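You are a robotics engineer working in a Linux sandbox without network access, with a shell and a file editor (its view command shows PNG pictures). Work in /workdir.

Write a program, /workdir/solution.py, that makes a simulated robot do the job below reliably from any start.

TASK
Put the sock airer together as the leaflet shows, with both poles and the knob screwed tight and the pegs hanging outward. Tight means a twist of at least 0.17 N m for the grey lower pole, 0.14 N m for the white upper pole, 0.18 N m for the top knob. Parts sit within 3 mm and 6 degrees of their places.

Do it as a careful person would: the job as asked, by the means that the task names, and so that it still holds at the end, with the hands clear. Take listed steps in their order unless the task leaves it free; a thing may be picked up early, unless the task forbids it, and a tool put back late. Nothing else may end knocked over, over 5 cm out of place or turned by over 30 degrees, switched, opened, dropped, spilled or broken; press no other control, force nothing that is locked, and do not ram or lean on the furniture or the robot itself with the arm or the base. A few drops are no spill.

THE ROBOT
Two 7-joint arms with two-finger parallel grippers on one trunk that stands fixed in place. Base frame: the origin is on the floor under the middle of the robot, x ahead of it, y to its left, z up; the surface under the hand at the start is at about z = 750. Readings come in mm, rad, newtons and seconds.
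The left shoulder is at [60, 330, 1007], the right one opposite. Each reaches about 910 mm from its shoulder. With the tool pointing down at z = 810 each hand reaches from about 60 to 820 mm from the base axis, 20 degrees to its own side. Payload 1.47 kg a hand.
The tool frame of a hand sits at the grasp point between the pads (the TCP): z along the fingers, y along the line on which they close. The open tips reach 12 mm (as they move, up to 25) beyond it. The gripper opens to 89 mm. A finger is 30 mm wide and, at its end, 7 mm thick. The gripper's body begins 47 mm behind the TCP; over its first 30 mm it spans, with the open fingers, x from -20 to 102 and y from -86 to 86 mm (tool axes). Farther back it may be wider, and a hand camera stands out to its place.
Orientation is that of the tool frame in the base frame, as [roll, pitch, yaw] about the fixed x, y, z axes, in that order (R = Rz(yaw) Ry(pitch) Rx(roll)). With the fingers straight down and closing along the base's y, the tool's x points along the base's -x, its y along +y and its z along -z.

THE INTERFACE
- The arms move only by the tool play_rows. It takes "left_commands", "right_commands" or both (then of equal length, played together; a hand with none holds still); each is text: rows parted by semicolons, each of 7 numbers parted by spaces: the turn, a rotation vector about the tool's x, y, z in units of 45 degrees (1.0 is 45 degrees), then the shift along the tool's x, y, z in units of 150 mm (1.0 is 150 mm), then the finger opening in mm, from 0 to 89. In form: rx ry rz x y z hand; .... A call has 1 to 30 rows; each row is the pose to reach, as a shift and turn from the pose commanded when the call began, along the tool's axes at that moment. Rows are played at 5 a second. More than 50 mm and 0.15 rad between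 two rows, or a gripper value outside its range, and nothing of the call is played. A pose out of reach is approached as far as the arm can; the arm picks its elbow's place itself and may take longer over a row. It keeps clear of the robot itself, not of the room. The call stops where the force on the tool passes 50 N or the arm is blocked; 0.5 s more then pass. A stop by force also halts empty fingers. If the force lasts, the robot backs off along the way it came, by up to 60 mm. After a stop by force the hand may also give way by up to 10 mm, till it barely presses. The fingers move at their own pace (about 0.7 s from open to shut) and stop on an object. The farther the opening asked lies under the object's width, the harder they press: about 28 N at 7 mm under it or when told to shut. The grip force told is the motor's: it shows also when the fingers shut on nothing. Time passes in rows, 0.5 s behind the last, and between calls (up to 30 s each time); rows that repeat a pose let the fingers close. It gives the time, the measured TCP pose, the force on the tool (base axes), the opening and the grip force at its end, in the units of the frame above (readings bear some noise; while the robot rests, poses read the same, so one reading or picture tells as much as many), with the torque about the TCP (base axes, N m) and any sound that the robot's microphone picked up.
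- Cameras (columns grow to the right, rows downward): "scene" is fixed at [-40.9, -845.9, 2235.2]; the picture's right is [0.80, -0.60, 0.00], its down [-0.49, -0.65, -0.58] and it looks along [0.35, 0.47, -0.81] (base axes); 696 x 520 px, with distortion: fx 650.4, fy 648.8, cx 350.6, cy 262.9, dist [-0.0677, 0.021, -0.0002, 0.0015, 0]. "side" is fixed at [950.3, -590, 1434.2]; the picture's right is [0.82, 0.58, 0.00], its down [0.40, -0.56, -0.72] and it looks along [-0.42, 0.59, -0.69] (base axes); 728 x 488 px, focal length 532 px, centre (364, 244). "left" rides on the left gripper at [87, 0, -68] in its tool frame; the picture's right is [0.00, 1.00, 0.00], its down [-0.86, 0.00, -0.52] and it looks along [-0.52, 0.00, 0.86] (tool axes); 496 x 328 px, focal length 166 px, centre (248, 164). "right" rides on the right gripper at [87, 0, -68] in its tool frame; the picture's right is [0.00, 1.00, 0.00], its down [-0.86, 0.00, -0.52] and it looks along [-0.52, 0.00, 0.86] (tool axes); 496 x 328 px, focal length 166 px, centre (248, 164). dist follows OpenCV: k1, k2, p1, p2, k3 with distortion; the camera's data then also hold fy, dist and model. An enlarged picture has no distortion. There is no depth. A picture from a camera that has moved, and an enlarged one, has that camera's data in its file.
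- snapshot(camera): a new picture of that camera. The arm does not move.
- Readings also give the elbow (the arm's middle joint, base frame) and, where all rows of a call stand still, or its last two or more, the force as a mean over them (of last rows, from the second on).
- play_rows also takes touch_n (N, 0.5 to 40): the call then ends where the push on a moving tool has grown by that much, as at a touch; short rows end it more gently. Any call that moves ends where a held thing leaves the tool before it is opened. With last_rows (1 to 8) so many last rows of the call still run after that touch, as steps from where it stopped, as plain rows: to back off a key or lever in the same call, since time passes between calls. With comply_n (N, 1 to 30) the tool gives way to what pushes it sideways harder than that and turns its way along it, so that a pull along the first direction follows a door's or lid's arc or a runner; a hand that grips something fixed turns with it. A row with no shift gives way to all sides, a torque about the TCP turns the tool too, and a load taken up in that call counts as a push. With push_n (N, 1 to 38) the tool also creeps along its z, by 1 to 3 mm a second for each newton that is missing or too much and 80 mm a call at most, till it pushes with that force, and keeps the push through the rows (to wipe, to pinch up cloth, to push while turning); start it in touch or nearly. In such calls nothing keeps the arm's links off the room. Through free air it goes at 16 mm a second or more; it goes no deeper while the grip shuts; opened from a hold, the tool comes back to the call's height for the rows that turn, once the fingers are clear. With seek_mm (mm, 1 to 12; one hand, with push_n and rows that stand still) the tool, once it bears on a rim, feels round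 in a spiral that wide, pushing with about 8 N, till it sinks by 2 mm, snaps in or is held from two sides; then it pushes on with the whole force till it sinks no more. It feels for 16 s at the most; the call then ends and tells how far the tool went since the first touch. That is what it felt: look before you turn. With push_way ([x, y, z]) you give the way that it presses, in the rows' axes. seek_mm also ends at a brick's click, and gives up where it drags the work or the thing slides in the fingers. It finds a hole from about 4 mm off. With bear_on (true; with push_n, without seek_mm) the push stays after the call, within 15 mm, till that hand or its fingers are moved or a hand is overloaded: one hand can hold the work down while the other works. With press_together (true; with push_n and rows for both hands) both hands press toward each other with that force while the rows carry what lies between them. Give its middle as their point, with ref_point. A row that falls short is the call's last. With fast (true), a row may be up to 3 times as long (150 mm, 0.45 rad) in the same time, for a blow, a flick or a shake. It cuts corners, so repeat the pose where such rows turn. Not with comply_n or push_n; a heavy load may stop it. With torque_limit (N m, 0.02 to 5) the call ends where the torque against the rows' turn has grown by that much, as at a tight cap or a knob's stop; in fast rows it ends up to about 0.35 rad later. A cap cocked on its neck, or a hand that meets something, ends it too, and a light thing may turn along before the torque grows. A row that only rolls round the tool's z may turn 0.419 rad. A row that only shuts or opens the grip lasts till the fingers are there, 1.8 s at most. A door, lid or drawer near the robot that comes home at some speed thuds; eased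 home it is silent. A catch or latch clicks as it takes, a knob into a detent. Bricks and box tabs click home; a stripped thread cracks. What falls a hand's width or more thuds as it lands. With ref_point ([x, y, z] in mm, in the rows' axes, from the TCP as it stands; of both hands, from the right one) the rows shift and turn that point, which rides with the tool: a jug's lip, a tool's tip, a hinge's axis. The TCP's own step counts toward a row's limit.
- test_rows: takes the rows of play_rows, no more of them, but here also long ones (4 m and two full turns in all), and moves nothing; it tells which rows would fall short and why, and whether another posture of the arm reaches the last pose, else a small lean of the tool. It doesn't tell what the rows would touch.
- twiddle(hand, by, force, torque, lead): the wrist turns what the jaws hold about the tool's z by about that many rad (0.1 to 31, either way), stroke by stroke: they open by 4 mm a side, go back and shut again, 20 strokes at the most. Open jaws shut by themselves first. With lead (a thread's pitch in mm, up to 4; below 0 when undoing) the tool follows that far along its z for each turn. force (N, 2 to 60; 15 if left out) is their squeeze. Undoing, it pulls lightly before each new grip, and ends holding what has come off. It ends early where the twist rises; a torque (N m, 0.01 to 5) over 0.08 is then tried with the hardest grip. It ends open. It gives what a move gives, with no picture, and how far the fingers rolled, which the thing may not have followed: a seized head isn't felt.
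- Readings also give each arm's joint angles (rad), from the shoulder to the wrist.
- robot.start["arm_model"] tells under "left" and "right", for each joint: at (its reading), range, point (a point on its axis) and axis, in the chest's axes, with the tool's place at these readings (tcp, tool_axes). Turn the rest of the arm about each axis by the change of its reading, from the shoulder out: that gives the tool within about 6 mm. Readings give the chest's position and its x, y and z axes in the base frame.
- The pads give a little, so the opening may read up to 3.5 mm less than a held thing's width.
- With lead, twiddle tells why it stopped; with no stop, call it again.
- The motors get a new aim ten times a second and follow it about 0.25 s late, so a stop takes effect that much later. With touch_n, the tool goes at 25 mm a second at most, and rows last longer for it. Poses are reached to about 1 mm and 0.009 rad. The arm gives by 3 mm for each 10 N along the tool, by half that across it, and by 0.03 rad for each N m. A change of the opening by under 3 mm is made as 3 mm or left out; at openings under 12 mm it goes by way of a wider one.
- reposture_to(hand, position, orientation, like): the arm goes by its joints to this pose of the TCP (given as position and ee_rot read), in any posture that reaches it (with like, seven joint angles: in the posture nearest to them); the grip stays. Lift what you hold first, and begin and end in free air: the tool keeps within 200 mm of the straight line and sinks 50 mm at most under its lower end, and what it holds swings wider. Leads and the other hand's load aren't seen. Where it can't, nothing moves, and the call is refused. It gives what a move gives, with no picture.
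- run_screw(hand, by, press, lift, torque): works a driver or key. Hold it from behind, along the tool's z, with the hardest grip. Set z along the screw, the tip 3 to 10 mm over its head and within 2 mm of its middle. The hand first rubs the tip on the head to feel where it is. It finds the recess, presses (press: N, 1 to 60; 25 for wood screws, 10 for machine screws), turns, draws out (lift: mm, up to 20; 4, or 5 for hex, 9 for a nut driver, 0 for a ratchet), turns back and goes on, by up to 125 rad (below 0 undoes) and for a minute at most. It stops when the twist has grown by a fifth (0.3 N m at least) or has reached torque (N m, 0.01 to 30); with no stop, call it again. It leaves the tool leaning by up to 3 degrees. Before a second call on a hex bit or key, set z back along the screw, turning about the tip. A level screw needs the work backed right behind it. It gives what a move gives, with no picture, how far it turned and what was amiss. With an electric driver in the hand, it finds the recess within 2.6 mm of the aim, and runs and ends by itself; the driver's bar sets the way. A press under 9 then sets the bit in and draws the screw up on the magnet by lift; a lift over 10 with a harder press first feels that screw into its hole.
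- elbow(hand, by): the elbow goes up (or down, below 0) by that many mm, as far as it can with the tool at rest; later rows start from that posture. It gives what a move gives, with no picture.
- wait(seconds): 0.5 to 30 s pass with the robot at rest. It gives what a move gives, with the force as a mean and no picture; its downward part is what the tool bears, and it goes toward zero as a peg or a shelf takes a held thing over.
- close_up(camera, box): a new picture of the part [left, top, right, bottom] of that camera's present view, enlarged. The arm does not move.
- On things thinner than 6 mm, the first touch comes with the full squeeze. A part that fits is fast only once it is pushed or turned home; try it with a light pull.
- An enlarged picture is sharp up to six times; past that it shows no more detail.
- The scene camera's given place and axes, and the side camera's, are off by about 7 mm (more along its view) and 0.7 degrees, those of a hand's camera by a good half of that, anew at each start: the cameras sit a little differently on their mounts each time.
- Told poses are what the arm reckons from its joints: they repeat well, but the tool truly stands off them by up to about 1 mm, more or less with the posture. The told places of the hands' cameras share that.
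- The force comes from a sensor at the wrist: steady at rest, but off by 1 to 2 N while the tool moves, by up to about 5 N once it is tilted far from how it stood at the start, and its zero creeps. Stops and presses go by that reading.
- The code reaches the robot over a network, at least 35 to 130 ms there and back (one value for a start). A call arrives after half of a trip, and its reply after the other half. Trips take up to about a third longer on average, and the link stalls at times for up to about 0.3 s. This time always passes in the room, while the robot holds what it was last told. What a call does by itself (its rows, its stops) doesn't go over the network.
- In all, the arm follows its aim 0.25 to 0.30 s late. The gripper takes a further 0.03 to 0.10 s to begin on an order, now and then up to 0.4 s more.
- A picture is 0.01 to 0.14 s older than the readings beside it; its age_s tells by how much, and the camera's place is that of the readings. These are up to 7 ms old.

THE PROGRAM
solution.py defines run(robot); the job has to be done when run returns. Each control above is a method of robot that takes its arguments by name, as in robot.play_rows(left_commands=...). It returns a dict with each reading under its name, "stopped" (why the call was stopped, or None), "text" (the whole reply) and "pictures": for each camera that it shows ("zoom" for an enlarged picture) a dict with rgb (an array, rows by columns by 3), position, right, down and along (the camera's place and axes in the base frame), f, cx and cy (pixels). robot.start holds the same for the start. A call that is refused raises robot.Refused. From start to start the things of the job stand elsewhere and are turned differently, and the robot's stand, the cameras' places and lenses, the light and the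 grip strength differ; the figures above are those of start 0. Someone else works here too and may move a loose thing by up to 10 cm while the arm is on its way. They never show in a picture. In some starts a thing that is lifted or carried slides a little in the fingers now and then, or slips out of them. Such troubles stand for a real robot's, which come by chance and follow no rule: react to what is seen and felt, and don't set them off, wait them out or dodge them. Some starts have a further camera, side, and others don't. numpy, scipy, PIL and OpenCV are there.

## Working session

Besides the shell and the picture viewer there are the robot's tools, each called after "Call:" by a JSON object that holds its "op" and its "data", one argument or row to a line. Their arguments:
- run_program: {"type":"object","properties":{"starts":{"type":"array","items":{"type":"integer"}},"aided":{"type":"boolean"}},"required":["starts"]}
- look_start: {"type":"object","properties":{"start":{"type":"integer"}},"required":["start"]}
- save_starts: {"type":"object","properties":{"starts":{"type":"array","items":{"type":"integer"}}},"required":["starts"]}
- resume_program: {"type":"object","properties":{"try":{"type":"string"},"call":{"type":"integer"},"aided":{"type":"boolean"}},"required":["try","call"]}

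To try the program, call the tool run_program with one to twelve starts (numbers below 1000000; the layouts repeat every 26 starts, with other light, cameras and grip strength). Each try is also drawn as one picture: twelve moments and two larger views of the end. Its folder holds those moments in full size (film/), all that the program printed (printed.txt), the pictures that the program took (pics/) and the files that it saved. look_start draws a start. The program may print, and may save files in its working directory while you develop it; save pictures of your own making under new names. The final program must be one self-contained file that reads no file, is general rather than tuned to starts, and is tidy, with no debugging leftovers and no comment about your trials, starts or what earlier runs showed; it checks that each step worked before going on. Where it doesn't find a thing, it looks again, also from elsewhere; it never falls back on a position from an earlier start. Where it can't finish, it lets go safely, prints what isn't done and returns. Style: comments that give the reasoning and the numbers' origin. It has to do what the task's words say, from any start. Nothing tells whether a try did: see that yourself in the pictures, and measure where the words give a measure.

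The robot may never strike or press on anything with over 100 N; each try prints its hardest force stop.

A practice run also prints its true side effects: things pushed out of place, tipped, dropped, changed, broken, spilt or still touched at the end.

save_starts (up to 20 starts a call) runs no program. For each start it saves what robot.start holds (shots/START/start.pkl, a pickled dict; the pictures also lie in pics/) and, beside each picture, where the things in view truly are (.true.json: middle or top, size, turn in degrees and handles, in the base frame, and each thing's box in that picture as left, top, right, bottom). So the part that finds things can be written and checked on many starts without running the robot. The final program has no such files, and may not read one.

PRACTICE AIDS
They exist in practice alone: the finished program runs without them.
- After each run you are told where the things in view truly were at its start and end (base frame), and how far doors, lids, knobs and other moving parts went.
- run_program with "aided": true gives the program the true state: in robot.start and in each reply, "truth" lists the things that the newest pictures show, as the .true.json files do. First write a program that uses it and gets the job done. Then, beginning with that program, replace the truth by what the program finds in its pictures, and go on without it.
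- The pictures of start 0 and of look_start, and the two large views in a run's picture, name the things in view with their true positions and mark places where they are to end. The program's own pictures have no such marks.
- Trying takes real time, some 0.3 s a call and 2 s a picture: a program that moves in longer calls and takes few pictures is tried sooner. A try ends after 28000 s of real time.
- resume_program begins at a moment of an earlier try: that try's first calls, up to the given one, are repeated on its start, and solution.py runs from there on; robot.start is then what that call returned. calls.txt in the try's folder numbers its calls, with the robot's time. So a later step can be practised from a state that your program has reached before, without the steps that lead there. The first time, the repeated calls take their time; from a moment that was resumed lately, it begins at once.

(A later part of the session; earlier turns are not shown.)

```bash
cd /workdir && cat src/d_robot.py src/e_scene.py
```

```text
# ----------------------------------------------------------------------------------------
# The robot: kinematics, and one hand with its camera.
# ----------------------------------------------------------------------------------------
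DOWN = pose(R=np.diag([1.0, -1, -1]))       # fingers down, camera on the side away from the robot
CAMERA_MOUNT = frame_zy((86.6, 0, -67.5), (-0.5178, 0, 0.8555), (-0.8555, 0, -0.5178))
LOOKING_DOWN = frame_zy((0, 0, 0), -Z, -X) @ inv(CAMERA_MOUNT)
PICTURE, FOCAL = np.array([496, 328]), 166.1
# Balls that enclose an arm: column, shoulder, upper arm, elbow, forearm, wrist, flange.
LIMB_RADII = np.array([75, 75, 110, 85, 75, 80, 115, 85, 75, 65, 65, 65, 70, 85, 65, 55, 50])
WIDE_OPEN = 89


class Trouble(Exception):
    """A step went wrong; a new attempt may mend it."""


class Chain:
    """An arm's kinematics, from the model that the robot gives at the start."""

    def __init__(self, start, side):
        model = start["arm_model"][side]
        chest = pose(start["chest position"], np.transpose(start["chest axes"]))
        self.at, self.range = np.array(model["at"]), np.array(model["range"])
        self.points, self.axes = apply(chest, model["point"]), unit(model["axis"] @ chest[:3, :3].T)
        tool = chest @ pose(model["tcp"], np.transpose(model["tool_axes"]))
        self.tool = frame_zy(tool[:3, 3], tool[:3, 2], tool[:3, 1])

    def forward(self, q):
        """The tool's pose, and a point and the direction of each joint's axis."""
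        R, t, points, axes = np.eye(3), np.zeros(3), np.empty((7, 3)), np.empty((7, 3))
        for i, vector in enumerate(self.axes * (q - self.at)[:, None]):
            points[i], axes[i] = R @ self.points[i] + t, R @ self.axes[i]
            R = R @ cv2.Rodrigues(vector)[0]
            t = points[i] - R @ self.points[i]
        return pose(t, R) @ self.tool, points, axes

    def limbs(self, q):
        """The middles of the balls that enclose the arm."""
        T, points, axes = self.forward(q)
        shoulder, upper, elbow, wrist = points[[1, 2, 3, 5]]
        fore = wrist + axes[4] * (axes[4] @ (elbow - wrist))
        return np.vstack([shoulder - np.outer((180, 90), Z), shoulder + np.outer((0, 0.35, 0.6, 0.85), upper - shoulder),
                          elbow, fore + np.outer(np.arange(7) / 6, wrist - fore), apply(T, np.outer((-260, -205, -160), Z))])

    def solve(self, T, q):
        """Damped Newton steps from q. The third joint stays, which keeps the elbow's side."""
        for _ in range(30):
            now, points, axes = self.forward(q)
            spin = cv2.Rodrigues(T[:3, :3] @ now[:3, :3].T)[0][:, 0]
            error = np.concatenate([(T - now)[:3, 3] / 300, spin])
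            if np.abs(error).max() < 3e-4:
                return q
            J = np.vstack([cross(axes, now[:3, 3] - points).T / 300, axes.T]) * (1, 1, 0, 1, 1, 1, 1)
            step = J.T @ np.linalg.solve(J @ J.T + 1e-3 * np.eye(6), error)
            q = q + step * min(1, 0.6 / np.abs(step).max())
        return None

    def easy(self, q):
        """Whether rows can be trusted there: off the stops, with the elbow and wrist not straight."""
        return (q is not None and (q > self.range[:, 0] + 0.15).all() and (q < self.range[:, 1] - 0.15).all()
                and 0.6 < q[3] < 2.85 and 0.3 < abs(q[5]) < 2.7)

    def posture(self, T, *then, swivels=(0.0, 0.8, -0.8)):
        """Easy joint angles for T, from which the poses then are reached as well; or None."""
        wrist = apply(T, -250 * Z) - self.points[1]
        if norm(wrist) > 740:
            return None
        bearing = np.arctan2(wrist[1], wrist[0]) * self.axes[0, 2]
        for swivel in swivels:
            q = self.solve(T, np.array([bearing - swivel / 2, 0.1, swivel, 1.7, 0, 1.2, 0]))
            if q is not None:
                q[[4, 6]] = wrap(q[[4, 6]])
                if self.easy(q) and all(self.easy(self.solve(other, q)) for other in then):
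                    return q
        return None


class Hand(Frame):
    """T is the tool's pose as measured, aim the one commanded, from which rows are reckoned."""

    def __init__(self, robot, side):
        super().__init__(np.eye(4))
        self.robot, self.side, self.sign = robot, side, 1 if side == "left" else -1
        self.chain, self.mount, self.gains = Chain(robot.start, side), Frame(CAMERA_MOUNT), 1.0
        self.home = shift(350, 440 * self.sign, 1080) @ turn(0.3 * self.sign * Z) @ DOWN
        self.other = self.held = None
        self.read(robot.start)
        self.aim, self.opening = self.T, min(self.width, WIDE_OPEN)

    def read(self, reply):
        position, rot, self.q, self.force, self.torque = (
            np.array(reply[f"{self.side}_{key}"], float)
            for key in ("position", "ee_rot", "joint angles", "force", "wrist_torque"))
        T = pose(position, Rotation.from_euler("xyz", rot).as_matrix())
        if np.abs(T - self.T).max() > 0.15:
            self.station = None
        self.T, self.width = T, reply[self.side + "_grip_width"]
        self.body, self.limbs = Body(gripper(round(self.width)), T), self.chain.limbs(self.q)

    def call(self, control, **arguments):
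        reply = getattr(self.robot, control)(**arguments)
        self.read(reply)
        self.other.read(reply)
        if reply["stopped"] or control == "twiddle" or "push_n" in arguments or "out of reach" in reply["text"]:
            self.aim = self.T
        trace(self, control, arguments, reply)  #DEV
        return reply

    def play(self, poses, opening=None, **options):
        """Plays the poses as rows, and tells why they were stopped, if they were."""
        self.opening = self.opening if opening is None else np.clip(opening, 0, WIDE_OPEN)
        steps = [inv(self.aim) @ T for T in poses]
        rows = [(*turn_of(D) / (45 * DEG), *D[:3, 3] / 150, self.opening) for D in steps]
        options[self.side + "_commands"] = ";".join(" ".join(f"{v:.5f}" for v in row) for row in rows)
        self.aim = poses[-1]
        return self.call("play_rows", **options)["stopped"]

    def line(self, T, step=40.0, **options):
        """Goes straight to T by rows of at most step mm and 0.14 rad."""
        far, turned = apart(self.aim, T)
        n = int(max(far / step, turned / 0.14)) + 1
        poses = [between(self.aim, T, (i + 1) / n) for i in range(n)]
        for i in range(0, n, 30):
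            if stopped := self.play(poses[i:i + 30], **options):
                return stopped
        return None

    def fingers(self, opening):
        return self.play([self.aim], opening)

    def swing_to(self, T, q):
        self.aim = T
        return self.call("reposture_to", hand=self.side, position=T[:3, 3].tolist(), like=q.tolist(),
                         orientation=Rotation.from_matrix(T[:3, :3]).as_euler("xyz").tolist())["stopped"]

    def look(self, point=None, radius=0.0):
        """The camera's whole view, or the part round a point enlarged; None if that is out of view."""
        half = 1.0
        if point is not None:
            c = apply(inv(self.T @ self.mount.T), point)
            pixel = PICTURE / 2 + FOCAL * c[:2] / max(c[2], 1)
            if not (0 < pixel[0] < PICTURE[0] and 0 < pixel[1] < PICTURE[1]):
                return None
            half = max(FOCAL * radius * norm(c) / c[2] ** 2 / PICTURE[1], 1 / 12)      # sharp up to six times
        if half > 0.45:
            picture = self.robot.snapshot(camera=self.side)["pictures"][self.side]
        else:
            pixel = np.clip(pixel, half * PICTURE, (1 - half) * PICTURE)
            box = np.r_[pixel - half * PICTURE, pixel + half * PICTURE].round().astype(int).tolist()
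            picture = self.robot.close_up(camera=self.side, box=box)["pictures"]["zoom"]
        if self.station is None:
            # The tool's and the camera's told poses are both rounded; their mean is the better one.
            axes = Rotation.from_matrix(np.column_stack([picture[k] for k in ("right", "down", "along")]))
            self.station = Frame(between(pose(picture["position"], axes.as_matrix()) @ inv(CAMERA_MOUNT), self.T, 0.5))
        fingers = Body(gripper(round(self.width), whole=False), np.eye(4), self.station)
        view = View(picture, self.station, self.mount, self.gains, [fingers])
        keep(self, picture, view)  #DEV
        return view


def gaze(point, far, bearing, lean, roll=0.0):
    """The tool pose whose camera looks at point from that far and that bearing, lean off the vertical.

    At roll 0 the hand stays on the robot's side of the camera, where its joints are easiest.
    """
    way = -np.array([np.cos(bearing) * np.sin(lean), np.sin(bearing) * np.sin(lean), np.cos(lean)])
    return pose(point - far * way) @ swing(-Z, way) @ turn(roll * Z) @ LOOKING_DOWN


# ----------------------------------------------------------------------------------------
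# The scene: what stands where, and how the hands get about in it and look at it.
# ----------------------------------------------------------------------------------------
STATION_SLACK = (2e-4, 0.4)     # rad and mm by which a hand stands off its told pose


class Scene:
    def __init__(self, robot):
        self.left, self.right = self.hands = Hand(robot, "left"), Hand(robot, "right")
        self.left.other, self.right.other = self.right, self.left
        self.fixtures, self.loose, self.fitted = [], [], []
        self.airer = Frame(np.eye(4))       # the foot's middle; it turns with the hub

    @property
    def bodies(self):
        return self.fixtures + self.loose + self.fitted

    def obstacles(self, hand, but=()):
        """All that a hand may meet or that may block its view, the other hand included."""
        return [body for body in (*self.bodies, hand.other.body, hand.other.held) if body and body not in but]

    # -- clearance --
    @staticmethod
    def gap(movers, obstacles, far=30.0, enough=-1.0):
        """The least distance of the movers from the table and the obstacles; the search ends under enough."""
        gap = min(far, *(apply(mover.world, mover.shape.corners)[:, 2].min() - TABLE_Z for mover in movers))
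        for mover, body in itertools.product(movers, obstacles):
            if gap < enough:
                break
            gap = min(gap, mover.gap(body, max(gap, 1.0)))
        return gap

    def limb_gap(self, hand, q, with_other=True):
        limbs = hand.chain.limbs(q)
        large = [body for body in self.bodies if body.shape.radius > 40] + [hand.other.body] * with_other
        gaps = [limbs[:, 2] - TABLE_Z + 1e3 * (limbs[:, 0] < 200)] + [body.distance(limbs, 200) for body in large]
        if with_other:
            theirs, mine = hand.other.limbs, Body(hand.body.shape, hand.chain.forward(q)[0])
            gaps += [(norm(limbs[:, None] - theirs) - LIMB_RADII).min(1), mine.distance(theirs, 200)]
        return (np.min(gaps, 0) - LIMB_RADII).min()

    def hand_gap(self, hand, q, far, with_other=True, enough=-1.0):
        """The clearance of an arm, its hand and what that holds at these joint angles."""
        T = hand.chain.forward(q)[0]
        movers = [Body(hand.body.shape, T)] + ([Body(hand.held.shape, T @ hand.held.T)] if hand.held else [])
        gap = self.gap(movers, self.obstacles(hand) if with_other else self.bodies, far, enough)
        return gap if gap < enough else min(gap, self.limb_gap(hand, q, with_other))

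    # -- getting about --
    def route(self, hand, T, q, with_other=True):
        """Legs (pose, joints) that lead to T, each straight in the joints, as low as is clear; or None."""
        ends = [(end, self.hand_gap(hand, joints, 25, with_other)) for end, joints in ((hand.T, hand.q), (T, q))]

        @functools.cache
        def stop(end, lift):
            place, joints = ((hand.T, hand.q), (T, q), (hand.home, hand.chain.posture(hand.home)))[end]
            inward = unit((hand.chain.points[1] - place[:3, 3]) * (1, 1, 0))
            for back in (0, 60, 140) if lift else ():
                raised = pose(lift * Z + back * inward) @ place
                for solved in (hand.chain.solve(raised, joints), hand.chain.posture(raised)):
                    if hand.chain.easy(solved):
                        return raised, solved
            return None if lift else (place, joints)

        @functools.cache
        def clear(a, b):
            if not (stop(*a) and stop(*b)):
                return False
            (A, qa), (B, qb) = stop(*a), stop(*b)
            n = int((apart(A, B)[0] + 150 * np.abs(qb - qa).max()) / 25) + 2
            for share in sorted(np.arange(1, n + 1) / n, key=lambda share: abs(share - 0.5)):
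                joints = qa + (qb - qa) * share
                place = hand.chain.forward(joints)[0]
                # Near an end that is itself cramped, the way need only open out.
                need = min(22, *(gap - 4 + 0.1 * apart(place, end)[0] for end, gap in ends))
                astray = apart(place, between(A, B, share))[0] > 170 or place[2, 3] < min(A[2, 3], B[2, 3]) - 40
                if astray or self.hand_gap(hand, joints, 25, with_other, need) < need:
                    return False
            return True

        lifts = sorted(itertools.product((0, 50, 110, 180, 270), repeat=2), key=sum)
        for via, (first, last) in itertools.product(([], [(2, 0)]), lifts):
            stops = list(dict.fromkeys([(0, 0), (0, first), *via, (1, last), (1, 0)]))
            if all(clear(a, b) for a, b in zip(stops, stops[1:])):
                return [stop(*key) for key in stops[1:]]
        return None

    def travel(self, hand, T, q=None):
        """Takes the hand through free air to T, after sending the other one home if it is in the way."""
        q = hand.chain.posture(T) if q is None else q
        if q is None:
            raise Trouble("a pose is out of reach")
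        if np.abs(q - hand.q).max() < 0.02:
            return
        legs = self.hand_gap(hand, q, 25) >= self.hand_gap(hand, q, 25, False) or hand.other.held
        legs = legs and self.route(hand, T, q)
        if not legs and T is not hand.home and apart(hand.other.T, hand.other.home)[0] > 10:
            self.travel(hand.other, hand.other.home)
            legs = self.route(hand, T, q)
        if not legs:
            note("no way", hand.T, hand.q, self.hand_gap(hand, hand.q, 25), self.limb_gap(hand, hand.q), T, q, self.hand_gap(hand, q, 25), self.limb_gap(hand, q))  #DEV
            raise Trouble(f"no clear way for the {hand.side} hand")
        for place, joints in legs:
            try:
                stopped = hand.swing_to(place, joints)
            except hand.robot.Refused:
                note("refused", place[:3, 3], hand.q, joints)  #DEV
                hand.aim, began = hand.T, hand.q
                stopped = any(hand.line(hand.chain.forward(began + (joints - began) * k / 4)[0]) for k in (1, 2, 3))
                stopped = stopped or hand.line(place)
            if stopped:
                raise Trouble(f"the {hand.side} hand was stopped on its way: {stopped}")

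    # -- looking --
    def viewpoint(self, hand, point, far, apart_from=(), but=(), leans=(12, 30, 45), spread=50):
        """Takes the camera to the nearest clear view of point that is spread degrees off the eyes given."""
        choices = [hand.T] + [gaze(point, far + more, bearing * DEG, lean * DEG, roll * DEG) for more in (0, 70)
                              for bearing in range(0, 360, 30) for lean in leans for roll in range(0, 360, 60)]

        def cost(T):
            camera = T @ hand.mount.T
            sight = camera[:3, 3] - point
            crowded = sum(max(0, spread - angle(sight, eye - point) / DEG) for eye in apart_from)
            aside = max(0, angle(-sight, camera[:3, 2]) / DEG - 30) + max(0, min(leans) - angle(sight, Z) / DEG)
            distance, turned = apart(hand.T, T)
            across = max(0, 90 - hand.sign * apply(T, -250 * Z)[1])       # the wrist, on the other arm's side
            return (12 * (crowded + aside) + 2 * max(0, norm(sight) - far) + 3 * across
                    + distance / 2 + 70 * turned + 60 * (distance > 1))

        blockers = [body for body in self.obstacles(hand, but) if body.distance(point[None])[0] > 6 or body is hand.other.body]
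        for T in sorted(choices, key=cost):
            eye = apply(T, hand.mount.T[:3, 3])
            if any(body.hides(eye, point[None], 2).any() for body in (*blockers, Body(gripper(round(hand.width), False), T))):
                continue
            if (norm(np.linspace(eye, point, 12)[:, None] - hand.other.limbs) < LIMB_RADII).any():
                continue
            if T is hand.T:
                return True
            q = hand.chain.posture(T, swivels=[0.0])
            if q is not None and self.hand_gap(hand, q, 35, enough=30) >= 30 and self.route(hand, T, q):
                self.travel(hand, T, q)
                return True
        return False

    def look_round(self, hand, point, radius, count, far=230, but=(), **more):
        """Enlarged views of a point from several sides."""
        views = []
        for _ in range(count):
            if self.viewpoint(hand, point, far, [view.eye for view in views], but, **more):
                views += filter(None, [hand.look(point, radius)])
        return views

    def overview(self, hand, eye, lean):
        """A wide view from about that place, leaning forward by lean degrees; None if there is no getting there."""
        for more in ((0, 0, 0), (30, 0, 0), (0, 0, 40), (-40, 0, 80), (60, 0, 80), (-100, 0, 110)):
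            T = gaze(np.add(eye, more), 0, np.pi, lean * DEG)
            q = hand.chain.posture(T)
            if q is not None and self.hand_gap(hand, q, 35, False) >= 30:
                self.travel(hand, T, q)
                return hand.look()
        return None
```

```bash
cd /workdir && cat src/f_grasps.py src/g_survey.py src/h_handle.py; cat build.py dev/debug.py dev/xlib.py dev/x2.py dev/x3.py
```

```text
# ----------------------------------------------------------------------------------------
# The ways to hold each part. A final grasp is one with which the part can be fitted; from
# any other, the part is passed to the other hand or set down and taken anew.
# ----------------------------------------------------------------------------------------
class Grasp:
    def __init__(self, T, width, cost, final):
        self.T, self.width, self.cost, self.final = T, width, cost, final


def pinch(point, closing, tilt, depth, width, cost=0.0, final=False, aside=0.0, yaws=(0,)):
    """Grasps from the part's top, tilted about the closing line, with the tips depth beyond point."""
    approach = apply(turn(unit(closing) * tilt * DEG), unit(closing * closing[2] - Z))
    tcp = point + approach * (depth - tip_of(width)) + aside * cross(closing, approach)
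    return [Grasp(turn(yaw * DEG * Z) @ frame_zy(tcp, approach, k * closing), width, cost, final)
            for yaw in yaws for k in (1, -1)]


def round_pinches(width, *ways):
    """Grasps all round a round part; each way is a height on its axis, tilts, depth, cost and finality."""
    return [grasp for height, tilts, depth, cost, final in ways for tilt in tilts
            for grasp in pinch(height * Z, Y, tilt, depth, width, cost, final, yaws=range(0, 360 if tilt % 180 else 180, 15))]


@functools.cache
def grasps_of(shape):
    if shape is FOOT:       # by the stud; the pads' lower corner stays 2 mm over the plate
        return round_pinches(8, *[(16, [t], -16 * np.tan(t * DEG), t / 30, True) for t in (0, 12, 24)])
    if shape is DISH:       # wider than the hand opens: by the wall, which leans out
        across = apply(turn(DISH_LEAN * Y), X)
        return (pinch(np.array([59.4, 0, 18]), across, 0, 11.5, 3, 0, True, yaws=range(0, 360, 15))
                + pinch(np.array([59.4, 0, 18]), across, 20, 6, 3, 1, True, yaws=range(0, 360, 15))
                + pinch(np.array([59.4, 0, 18]), across, -20, 6, 3, 1, True, yaws=range(0, 360, 15)))
    if shape is LOWER:
        return round_pinches(23.8, (70, [0], 28, 0, True), (50, [25, 45], 12, 0, False), (18, [70, 90, 120], 9, 0, False))
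    if shape is UPPER:      # its rod ends 3 mm short of the palm
        return round_pinches(22, (64, [0], 11, 0, True), (40, [45], 10, 0, False), (18, [70, 90, 120], 8, 0, False))
    if shape is HUB:
        return round_pinches(80, (28, [0], 18, 0, True), (28, [20], 12, 1, True))
    if shape is DISC:
        return round_pinches(28, (16, [0], 10.5, 0, True))
    if shape is KNOB:
        return round_pinches(30.4, (20, [0], 15, 0, True))
    if shape is ARM:        # across the bar, between the rack's two rails
        return [grasp for x, more in ((44, 0), (52, 0.5)) for tilt in (0, 20, -20, 35, -35)
                for grasp in pinch(np.array([x, 0, 5]), Y, tilt, 8, 8, more + abs(tilt) / 30, True)]
    return peg_grasps()


DISH_LEAN = 14 * DEG


# ----------------------------------------------------------------------------------------
# Finding things.
# ----------------------------------------------------------------------------------------
FLAT = (1e-4, 1e-4, 0.1, 10, 10, 0.1)       # how a thing that stands on the table is free to move


def white_balance(rgb):
    """Gains that turn the table grey: it makes up most of the pixels that are nearly so."""
    pixels = rgb[40:200, 100:400].reshape(-1, 3).astype(float) + 1
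    pixels = pixels[(pixels.min(1) > 0.72 * pixels.max(1)) & (pixels.mean(1) > min(60, np.median(pixels)))]
    return 1 / np.median(pixels / pixels.mean(1)[:, None], 0) if len(pixels) else 1.0


def find_flat(shape, views, low, high, yaws=(0,), step=6.0, others=()):
    """The likeliest place of a thing that stands on the table."""
    lies = [shift(z=TABLE_Z) @ turn(yaw * DEG * Z) for yaw in yaws]
    guesses = [Body(shape, T) for _, T in sweep(shape, lies, views, low, high, others, step, most=3)]
    for body in guesses:
        fit([body], views, {body: FLAT}, (12, 9, 6, 4, 3, 2), others)
    return max(guesses, key=lambda body: body.quality)


class Survey(Scene):
    def overviews(self, hand, y, aside=0.0):
        """Views over one hand's half of the table from three places, each with enlarged tiles."""
        views = []
        for x, out, z, lean in ((470, 130, 1100, 14), (620, 280, 1080, 0), (450, 400, 1100, 14)):
            wide = self.overview(hand, (x - aside, y + hand.sign * (out + aside), z), lean)
            if wide:
                views += filter(None, [wide] + [hand.look((x, y + hand.sign * 270, TABLE_Z), 135) for x in (470, 700)])
        return views

    def find_fixtures(self):
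        views = []
        for hand in self.hands:
            hand.line(shift(z=max(0, 1090 - hand.T[2, 3])) @ hand.T)
            self.travel(hand, hand.home)
        for hand in self.hands:
            hand.gains = white_balance(self.overview(hand, (480, 140 * hand.sign, 1120), 22).rgb)
            views.append(hand.look())
        foot = find_flat(FOOT, views, (400, -300), (850, 300), step=5)
        x, y = foot.T[:2, 3]
        leaflet = find_flat(LEAFLET, views, (650, y - 250), (1000, y + 250), range(-32, 33, 4))
        board = find_flat(BOARD, views[:1], (420, y + 150), (750, y + 450), range(-12, 13, 3))
        rack = find_flat(RACK, views[1:], (420, y - 350), (750, y - 80), range(-12, 13, 3))
        self.fixtures = [leaflet, board, rack, Body(TROLLEY, pose(board.T[:3, 3])), Body(LAUNDRY, pose(rack.T[:3, 3]))]
        self.airer.T = pose(foot.T[:3, 3])
        self.fitted = [Body(FOOT, np.eye(4), self.airer)]
        note(foot, *self.fixtures)  #DEV
        return views

    def calibrate(self):
        """Finds how the cameras sit on the hands, from views of the foot and of the fingertips."""
        foot, views, tips = self.fitted[0], [], []
        for hand in self.hands:
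            for roll, bearing, lean in ((0, 180, 42), (-100, 130, 35), (-50, 180, 8), (30, 110, 42), (110, 190, 25)):
                for less in (1, 0.7, 0.4):
                    slant = (35 + less * (lean - 35)) * DEG     # 260 mm up, the fingers clear the poles
                    T = gaze(foot.middle, 260 / np.cos(slant), np.pi + hand.sign * less * (bearing - 180) * DEG,
                             slant, hand.sign * roll * less * DEG)
                    q = hand.chain.posture(T, swivels=[0.0])
                    if q is not None and self.hand_gap(hand, q, 50, False) >= 40:
                        self.travel(hand, T, q)
                        views += [hand.look(foot.middle, 85), hand.look(foot.middle, 20)]
                        break
            self.overview(hand, foot.middle + (-170, 0, 290), 0)
            for opening, sides in ((30, [0]), (WIDE_OPEN, [-47, 47])):
                hand.fingers(opening)
                seen = [hand.look(apply(hand.T, (0, y, tip_of(opening) - 14)), 26) for y in sides]
                for view in seen:
                    view.own, view.station = [], Frame(shift(1e4 * (1 + len(tips))))
                    tips.append(Body(fingertips(hand.width), view.station.T))
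                views += seen
        free = {hand.mount: (0.005, 2.5) for hand in self.hands} | {self.airer: (1e-4, 1e-4, 1e-4, 10, 10, 0.3)}
        free |= {view.station: STATION_SLACK for view in views if view.own}
        fit([foot, *tips], views, free, (10, 8, 6, 4, 3, 2, 1.5, 1, 1, 0.7))
        note("calibrated", len(views), foot, [round(b.quality, 2) for b in tips], *[inv(CAMERA_MOUNT) @ h.mount.T for h in self.hands])  #DEV

    def find_standing(self, shape, views, low, high):
        others = [body for body in self.loose + self.fitted]
        guesses = [Body(shape, T) for _, T in sweep(shape, [shift(z=TABLE_Z + 5)], views, low, high, others, most=4)]
        for body in guesses:
            fit([body], best_views(views, body.middle, shape.radius), {body: (0.1, 5)}, (6, 4, 3, 2, 1, 1), self.bodies)
        note(shape.name, *guesses)  #DEV
        return max(guesses, key=lambda body: body.quality, default=None)


# ----------------------------------------------------------------------------------------
# Handling: taking, passing and setting down.
# ----------------------------------------------------------------------------------------
HOVER = 45.0        # the last mm before a grasp are gone straight, by feel
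TOUCH = 6.0         # N: well over the 1 to 2 N by which the force is off while the tool moves


class Handling(Survey):
    def access(self, hand, T, width, ways, but=(), part=None, need=1.0):
        """Whether the hand can shut or open at T, coming and going along the ways.

        Gives the widest opening that is clear and the joints at the first way's far end, or None.
        """
        obstacles = [body for body in self.bodies if body not in but]
        if self.gap([Body(gripper(round(width)), T)], obstacles, 3, need) < need:
            return None
        q = hand.chain.posture(*[pose(way) @ T for way in ways], T)
        if q is None or min(self.limb_gap(hand, joints, False) for joints in (q, hand.chain.solve(T, q))) < 10:
            return None
        for spare in (12, 7, 4):
            opening = min(WIDE_OPEN, round(width + 2 * spare))
            movers = [Body(gripper(opening), T @ shift(z=-back)) for back in (0, 10, 25, HOVER)]
            if self.gap(movers, obstacles + [part] * bool(part), 3, need) >= need:
                return opening, q
        return None

    def pick_ways(self, hand, body, grasps):
        """The grasps that the hand can take where the body lies, best first, each with its access."""
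        def cost(grasp):
            T = body.world @ grasp.T
            outward = T[:3, 3] - hand.chain.points[1]
            return grasp.cost + angle(T[:3, 2], -Z) + 0.3 * angle(T[:2, 0], outward[:2]) ** 2

        steep = [grasp for grasp in grasps if (body.world @ grasp.T)[2, 2] < -0.45]
        for grasp in sorted(steep, key=cost):
            T = body.world @ grasp.T
            if access := self.access(hand, T, grasp.width, [-HOVER * T[:3, 2], HOVER * Z], [body], body):
                yield grasp, *access

    def trim(self, hand, T):
        """Goes to T and takes out what the arm falls short."""
        hand.line(hand.aim @ inv(hand.T) @ T)
        for _ in range(2):
            if apart(hand.T, T)[0] > 0.35 or apart(hand.T, T)[1] > 0.005:
                hand.line(hand.aim @ inv(hand.T) @ T)


"""build.py [main.py] -> dev build with debug; build.py final -> tidy build"""
import sys,glob
final=sys.argv[1:]==['final']
text=''.join(open(f).read() for f in sorted(glob.glob('/workdir/src/[a-z]_*.py')))
if final: text=''.join(l for l in text.splitlines(True) if not l.rstrip().endswith('#DEV')).rstrip()+'\n'
else: text+='\n'+open('/workdir/dev/debug.py').read()+''.join(open(f).read() for f in sys.argv[1:])
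compile(text,'solution.py','exec'); open('/workdir/solution.py','w').write(text); print(len(text.splitlines()),'lines')
import sys, time, pickle, os
np.set_printoptions(precision=2, suppress=True, linewidth=200)
_LOG = open('log.txt', 'w', buffering=1); _T0 = time.time(); _CLOCK = [0, 0]; _KEPT = []
def _fmt(a):
    if isinstance(a, (float, np.floating)): return '%.2f' % a
    if isinstance(a, np.ndarray) and a.shape == (4, 4): return 'T(%s %s)' % (a[:3, 3], (turn_of(a) / DEG).round(1))
    if isinstance(a, Body): return '<%s %s tilt%.1f yaw%.1f q%.2f>' % (a.shape.name, a.world[:3, 3].round(1), angle(a.world[:3, 2], Z) / DEG, heading(a.world) / DEG, a.quality)
    return str(a)
def note(*a): print('[%d %.0f %.0f p%d]' % (_CLOCK[1], _CLOCK[0], time.process_time(), len(_KEPT)), *map(_fmt, a), file=_LOG)
def trace(hand, control, arguments, reply):
    _CLOCK[0] = reply['clock']; _CLOCK[1] += 1
    text = [l for l in reply['text'].split('\n') if l.strip() and not l.startswith(('left_', 'right_', 'chest', 'clock', 'truth', 'hardest', 'stops so')) and 'joints allow' not in l]
    text = [l.split('; the commanded')[0] for l in text]
    opts = {k: v for k, v in arguments.items() if k not in ('hand', 'position', 'orientation', 'like', 'left_commands', 'right_commands')}
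    note('   .', hand.side[0], control[:4], opts or '', hand.T[:3, 3], 'e', (hand.T - hand.aim)[:3, 3].round(1), 'F', hand.force, 'M', hand.torque, 'w', hand.width, reply[hand.side + '_grip_force'], 'q', hand.q.round(1), *text)
def keep(hand, picture, view):
    _CLOCK[1] += 1; view.number = len(_KEPT)
    _KEPT.append(1)
    S = globals().get('_SCENE')
    state = [(b.shape.name, b.world, b.quality) for b in (S.bodies + [h.held for h in S.hands if h.held])] if S else []
    with open('views.pkl', 'ab') as f:
        pickle.dump(dict(side=hand.side, jpg=cv2.imencode('.jpg', picture['rgb'], [cv2.IMWRITE_JPEG_QUALITY, 97, cv2.IMWRITE_JPEG_SAMPLING_FACTOR, cv2.IMWRITE_JPEG_SAMPLING_FACTOR_444])[1], pic={k: v for k, v in picture.items() if k != 'rgb'}, station=view.station.T, sid=id(view.station),
                         mount=hand.mount.T, gains=hand.gains, w=hand.width, other=(hand.other.T, hand.other.width), state=state, call=_CLOCK[1]), f)
SH={s.name:s for s in (FOOT,DISH,HUB,ARM,PEG,RACK,LOWER,UPPER,DISC,KNOB,BOARD,LEAFLET,TROLLEY,LAUNDRY)}
def truth(robot,name=None):
    T={}
    for c in ('left','right','scene'):
        for t in robot.snapshot(camera=c).get('truth',[]): T[(t['name'],tuple(t['centre']))]=t
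        _CLOCK[1]+=1
    T=list(T.values())
    if name: note('TRUTH',*[(t['name'],t['centre'],t['yaw'],t['tilt']) for t in T if any(n in t['name'] for n in name.split())])
    return T
def save(S,tag):
    B=lambda L:[(b.shape.name,b.T,b.quality) for b in L]
    pickle.dump(dict(fix=B(S.fixtures),loose=B(S.loose),fitted=B(S.fitted),airer=S.airer.T,hands=[(h.mount.T,h.gains,h.opening,B([h.held] if h.held else [])) for h in S.hands],call=_CLOCK[1]),open(f'state_{tag}.pkl','wb')); note('SAVED',tag)
def load(S,path):
    d=pickle.load(open(path,'rb'))
    def B(L,c=None):
        out=[Body(SH[n],T,c) for n,T,q in L]
        for b,l in zip(out,L): b.quality=l[2]
        return out
    S.fixtures,S.loose,S.fitted,S.airer.T=B(d['fix']),B(d['loose']),B(d['fitted'],S.airer),d['airer']; _CLOCK[1]=d['call']
    for h,(m,g,o,held) in zip(S.hands,d['hands']): h.mount.T,h.gains,h.opening,h.held=m,g,o,(B(held,h) or [None])[0]
def survey(S):
    V=S.find_fixtures(); y=S.airer.T[1,3]
    S.calibrate()
    VL=S.overviews(S.left,y); VR=S.overviews(S.right,y)
    for b,v in zip(S.fixtures,(V+VL+VR,VL,VR)): fit([b],[x for x in v if x.f<200],{b:FLAT},(9,6,4,3,2,1)); note(b)
    for sh in (DISH,HUB,DISC,KNOB,LOWER,UPPER):
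        b=S.find_standing(sh,[v for v in VL if v.f<200],(320,y+40),(900,y+480))
        fit([b],best_views(VL,b.middle,30),{b:(.1,5)},(3,2,1,1),S.bodies); S.loose.append(b); note(b)
    rack=S.fixtures[2]
    for x in range(-125,126,50):
        b=Body(ARM,rack.T@shift(x,50.5,28)@turn(-90*DEG*Z)); fit([b],best_views(VR,b.middle,50),{b:(.1,5)},(8,6,4,3,2,1,1),S.bodies); S.loose.append(b); note(b)
    S.loose+=find_tinted(PEG,VR,(330,y-520),(900,y),S.bodies,6); note(*S.loose[-6:])
def grab(S,H,b,grasps,lift=50,squeeze=7):
    g,o,q=next(S.pick_ways(H,b,grasps)); T=b.world@g.T; note('grab',b,T,o)
    H.fingers(o); S.travel(H,T@shift(z=-HOVER),q); W=b.world.copy()
    fit([b],[H.look(b.middle,b.shape.radius)],{b.carrier or b:(.01,.01,.01,2,2,.3)},(4,3,2,1,1),S.bodies); T=pose((b.world-W)[:3,3])@T; note('seen',b,(b.world-W)[:3,3])
    H.line(T@shift(z=-HOVER+5)); H.line(T,4,touch_n=TOUCH); H.fingers(g.width-squeeze)
    if b in S.loose: S.loose.remove(b); b.T=inv(H.T)@b.T; b.carrier=H; H.held=b
    if lift: H.line(shift(z=lift)@H.aim,12)
    return g
def present(S,H,g,seats,depth,radius):
    b=H.held; seats=sorted(seats,key=lambda s:angle((S.airer.T@s@g.T)[:2,0],X[:2]))
    for seat in seats:
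        T=S.airer.T@seat@inv(b.T)
        if a:=S.access(H,T,g.width,[(depth+30)*Z,-HOVER*T[:3,2]],need=-1): break
    S.travel(H,shift(z=depth+30)@T,a[1]); H.line(shift(z=depth+8)@T,4,touch_n=TOUCH)
    P=apply(S.airer.T@seat,(depth+4)*Z); T0=b.T.copy(); A0=S.airer.T.copy()
    V=[H.look(b.middle,radius)]+S.look_round(H.other,P,radius,2,240,[b,*S.fitted],leans=(55,70))
    fit([b,*S.fitted],V,{b:(.1,3),S.airer:(1e-4,1e-4,.05,2,2,.3),**{v.station:STATION_SLACK for v in V[1:]}},(6,4,3,2,1.5,1,1,.7),[H.body])
    note('inhand',inv(T0)@b.T,b.quality,'airer',inv(A0)@S.airer.T,[round(float(x.quality),2) for x in S.fitted])
    W=b.world; F=S.airer.T@seat
    if b.shape not in (ARM,PEG): F=pose(F[:3,3])@swing(W[:3,2],Z)@pose(R=W[:3,:3])
    T=F@inv(b.T); S.trim(H,shift(z=depth+3)@T); return T,a[0]
def drop(S,H,o):
    b=H.held; H.fingers(o); b.T=inv(S.airer.T)@b.world; b.carrier=S.airer; H.held=None; S.fitted.append(b); H.aim=H.T; H.line(H.aim@shift(z=-HOVER),15)
def verify(S,H,b,radius):
    V=[v for v in (H.look(b.middle,radius),H.other.look(b.middle,radius)) if v]
    fit(S.fitted,V,{b:(.1,3),S.airer:(1e-4,1e-4,1e-4,2,2,.3),V[-1].station:STATION_SLACK},(6,4,3,2,1.5,1,1,.7),[H.body]); note('verify',b.shape.name,b.T,b.quality,S.airer.T)
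def run(robot):
    global _SCENE
    S=_SCENE=Handling(robot); survey(S); L,R=S.hands
    TR=truth(robot)
    for b in S.loose+S.fitted:
        if TR: t=min(TR,key=lambda t:norm(t['centre']-b.middle)); note('truth',b.shape.name,t['name'],b.middle-t['centre'],t['tilt'],angle(b.T[:3,2],Z)/DEG,b.quality)
    save(S,'survey'); get=lambda sh:[b for b in S.loose if b.shape is sh][0]
    foot=S.fitted[0]; H=L if S.airer.T[1,3]>0 else R
    grab(S,H,foot,grasps_of(FOOT),0)
    H.line(shift(z=8)@H.aim,2); H.call('wait',seconds=1); truth(robot,'foot'); H.line(shift(z=-7)@H.aim,2)
    D=shift(x=500-S.airer.T[0,3]); H.line(between(H.aim,D@H.aim,.5),6); H.line(between(H.aim,D@H.aim,.5),6); S.airer.T=D@S.airer.T
    H.line(S.airer.T@turn(.7*Z)@inv(S.airer.T)@H.aim); H.fingers(30); H.line(H.aim@shift(z=-60))
    V=S.look_round(H,foot.middle,85,2); fit([foot],V,{S.airer:FLAT}); note(foot); truth(robot,'foot'); save(S,'foot')
    Ys=lambda z:[shift(z=z)@turn(a*DEG*Z) for a in range(0,360,20)]
    b=get(DISH); g=grab(S,L,b,grasps_of(DISH)); T,o=present(S,L,g,Ys(14),20,70); save(S,'dish0')
    L.line(shift(z=-1)@T,1,touch_n=4); note('over',(L.T-T)[:3,3])
    if L.T[2,3]>T[2,3]+3: L.play([L.aim]*2,push_n=8,seek_mm=3,push_way=(-L.T[2,:3]).tolist()); note('over',(L.T-T)[:3,3])
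    drop(S,L,o); verify(S,L,b,70); truth(robot,'foot dish'); save(S,'dish')
    for sh,z,d,tq in ((LOWER,17.5,16.5,.22),(UPPER,87.5,13,.19)):
        b=get(sh)
        try: g=grab(S,L,b,[g for g in grasps_of(sh) if g.final])
        except StopIteration: return
        T,o=present(S,L,g,Ys(z),d,45); save(S,sh.name[:4]+'0')
        L.line(shift(z=-1)@T,1,touch_n=4); note('over',(L.T-T)[:3,3])
        L.play([L.aim]*2,push_n=6,seek_mm=2); note('over',(L.T-T)[:3,3])
        for k in range(3):
            r=L.call('twiddle',hand='left',by=12,force=20,torque=tq,lead=2.5); L.opening=L.width; note('over',(L.T-T)[:3,3])
            c=Body(sh,inv(S.airer.T)@b.world,S.airer); S.fitted.append(c); verify(S,L,c,60); S.fitted.pop(); truth(robot,'foot dish pole')
        drop(S,L,o); L.line(shift(z=40)@L.aim); verify(S,L,b,60); save(S,sh.name[:4])
def run(robot):
    global _SCENE
    S=_SCENE=Handling(robot); L,R=S.hands
    if robot.start['clock']>5: load(S,'/workdir/runs/008_start1/state_survey.pkl')
    else: survey(S)
    get=lambda sh:[b for b in S.loose if b.shape is sh][0]
    foot=S.fitted[0]; H=L if S.airer.T[1,3]>0 else R
    grab(S,H,foot,grasps_of(FOOT),0)
    D=shift(x=510-S.airer.T[0,3]); H.line(D@H.aim,12); S.airer.T=pose((D@S.airer.T)[:3,3]+(8,0,0)); H.line(H.T)
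    H.fingers(30); H.line(H.aim@shift(z=-60))
    V=S.look_round(H,foot.middle,85,2); fit([foot],V,{S.airer:FLAT},(12,9,6,4,2,1,1)); note(foot); truth(robot,'foot'); save(S,'foot')
    Ys=lambda z:[shift(z=z)@turn(a*DEG*Z) for a in range(0,360,20)]
    def slide(sh,z,d,rad):
        b=get(sh); g=grab(S,L,b,grasps_of(sh)); T,o=present(S,L,g,Ys(z),d,rad); save(S,sh.name[:4]+'0')
        if L.line(shift(z=d-5)@T,1,touch_n=4) or L.line(shift(z=-3)@T,2,touch_n=4): pass
        note('over',(L.T-T)[:3,3])
        if L.T[2,3]>T[2,3]+3: L.play([L.aim]*2,push_n=8,seek_mm=3,push_way=(-L.T[2,:3]).tolist()); note('over',(L.T-T)[:3,3])
        drop(S,L,o); verify(S,L,b,rad); truth(robot,'foot dish hub'); save(S,sh.name[:4])
    slide(DISH,14,20,70)
    for sh,z,d,tq in ((LOWER,17.5,16.5,.22),(UPPER,87.5,13,.19)):
        b=get(sh); g=grab(S,L,b,[g for g in grasps_of(sh) if g.final],0)
        for k in (2,3,4,6,10,25): L.line(shift(z=k)@L.aim,3)
        T,o=present(S,L,g,Ys(z),d,45); save(S,sh.name[:4]+'0')
        L.line(shift(z=-1)@T,1,touch_n=4); note('over',(L.T-T)[:3,3])
        L.play([L.aim]*5,push_n=5); note('over',(L.T-T)[:3,3]); R.look(b.middle,55)
        for k in range(8):
            r=L.call('twiddle',hand='left',by=6.28,force=20,torque=tq,lead=1.25); L.opening=L.width; note('over',(L.T-T)[:3,3])
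            c=Body(sh,inv(S.airer.T)@b.world,S.airer); S.fitted.append(c); verify(S,L,c,55); S.fitted.pop()
            if r['stopped']: break
        drop(S,L,o); L.line(shift(z=40)@L.aim); verify(S,L,b,60); truth(robot,'foot dish pole'); save(S,sh.name[:4])
    slide(HUB,151.5,58,50)
```

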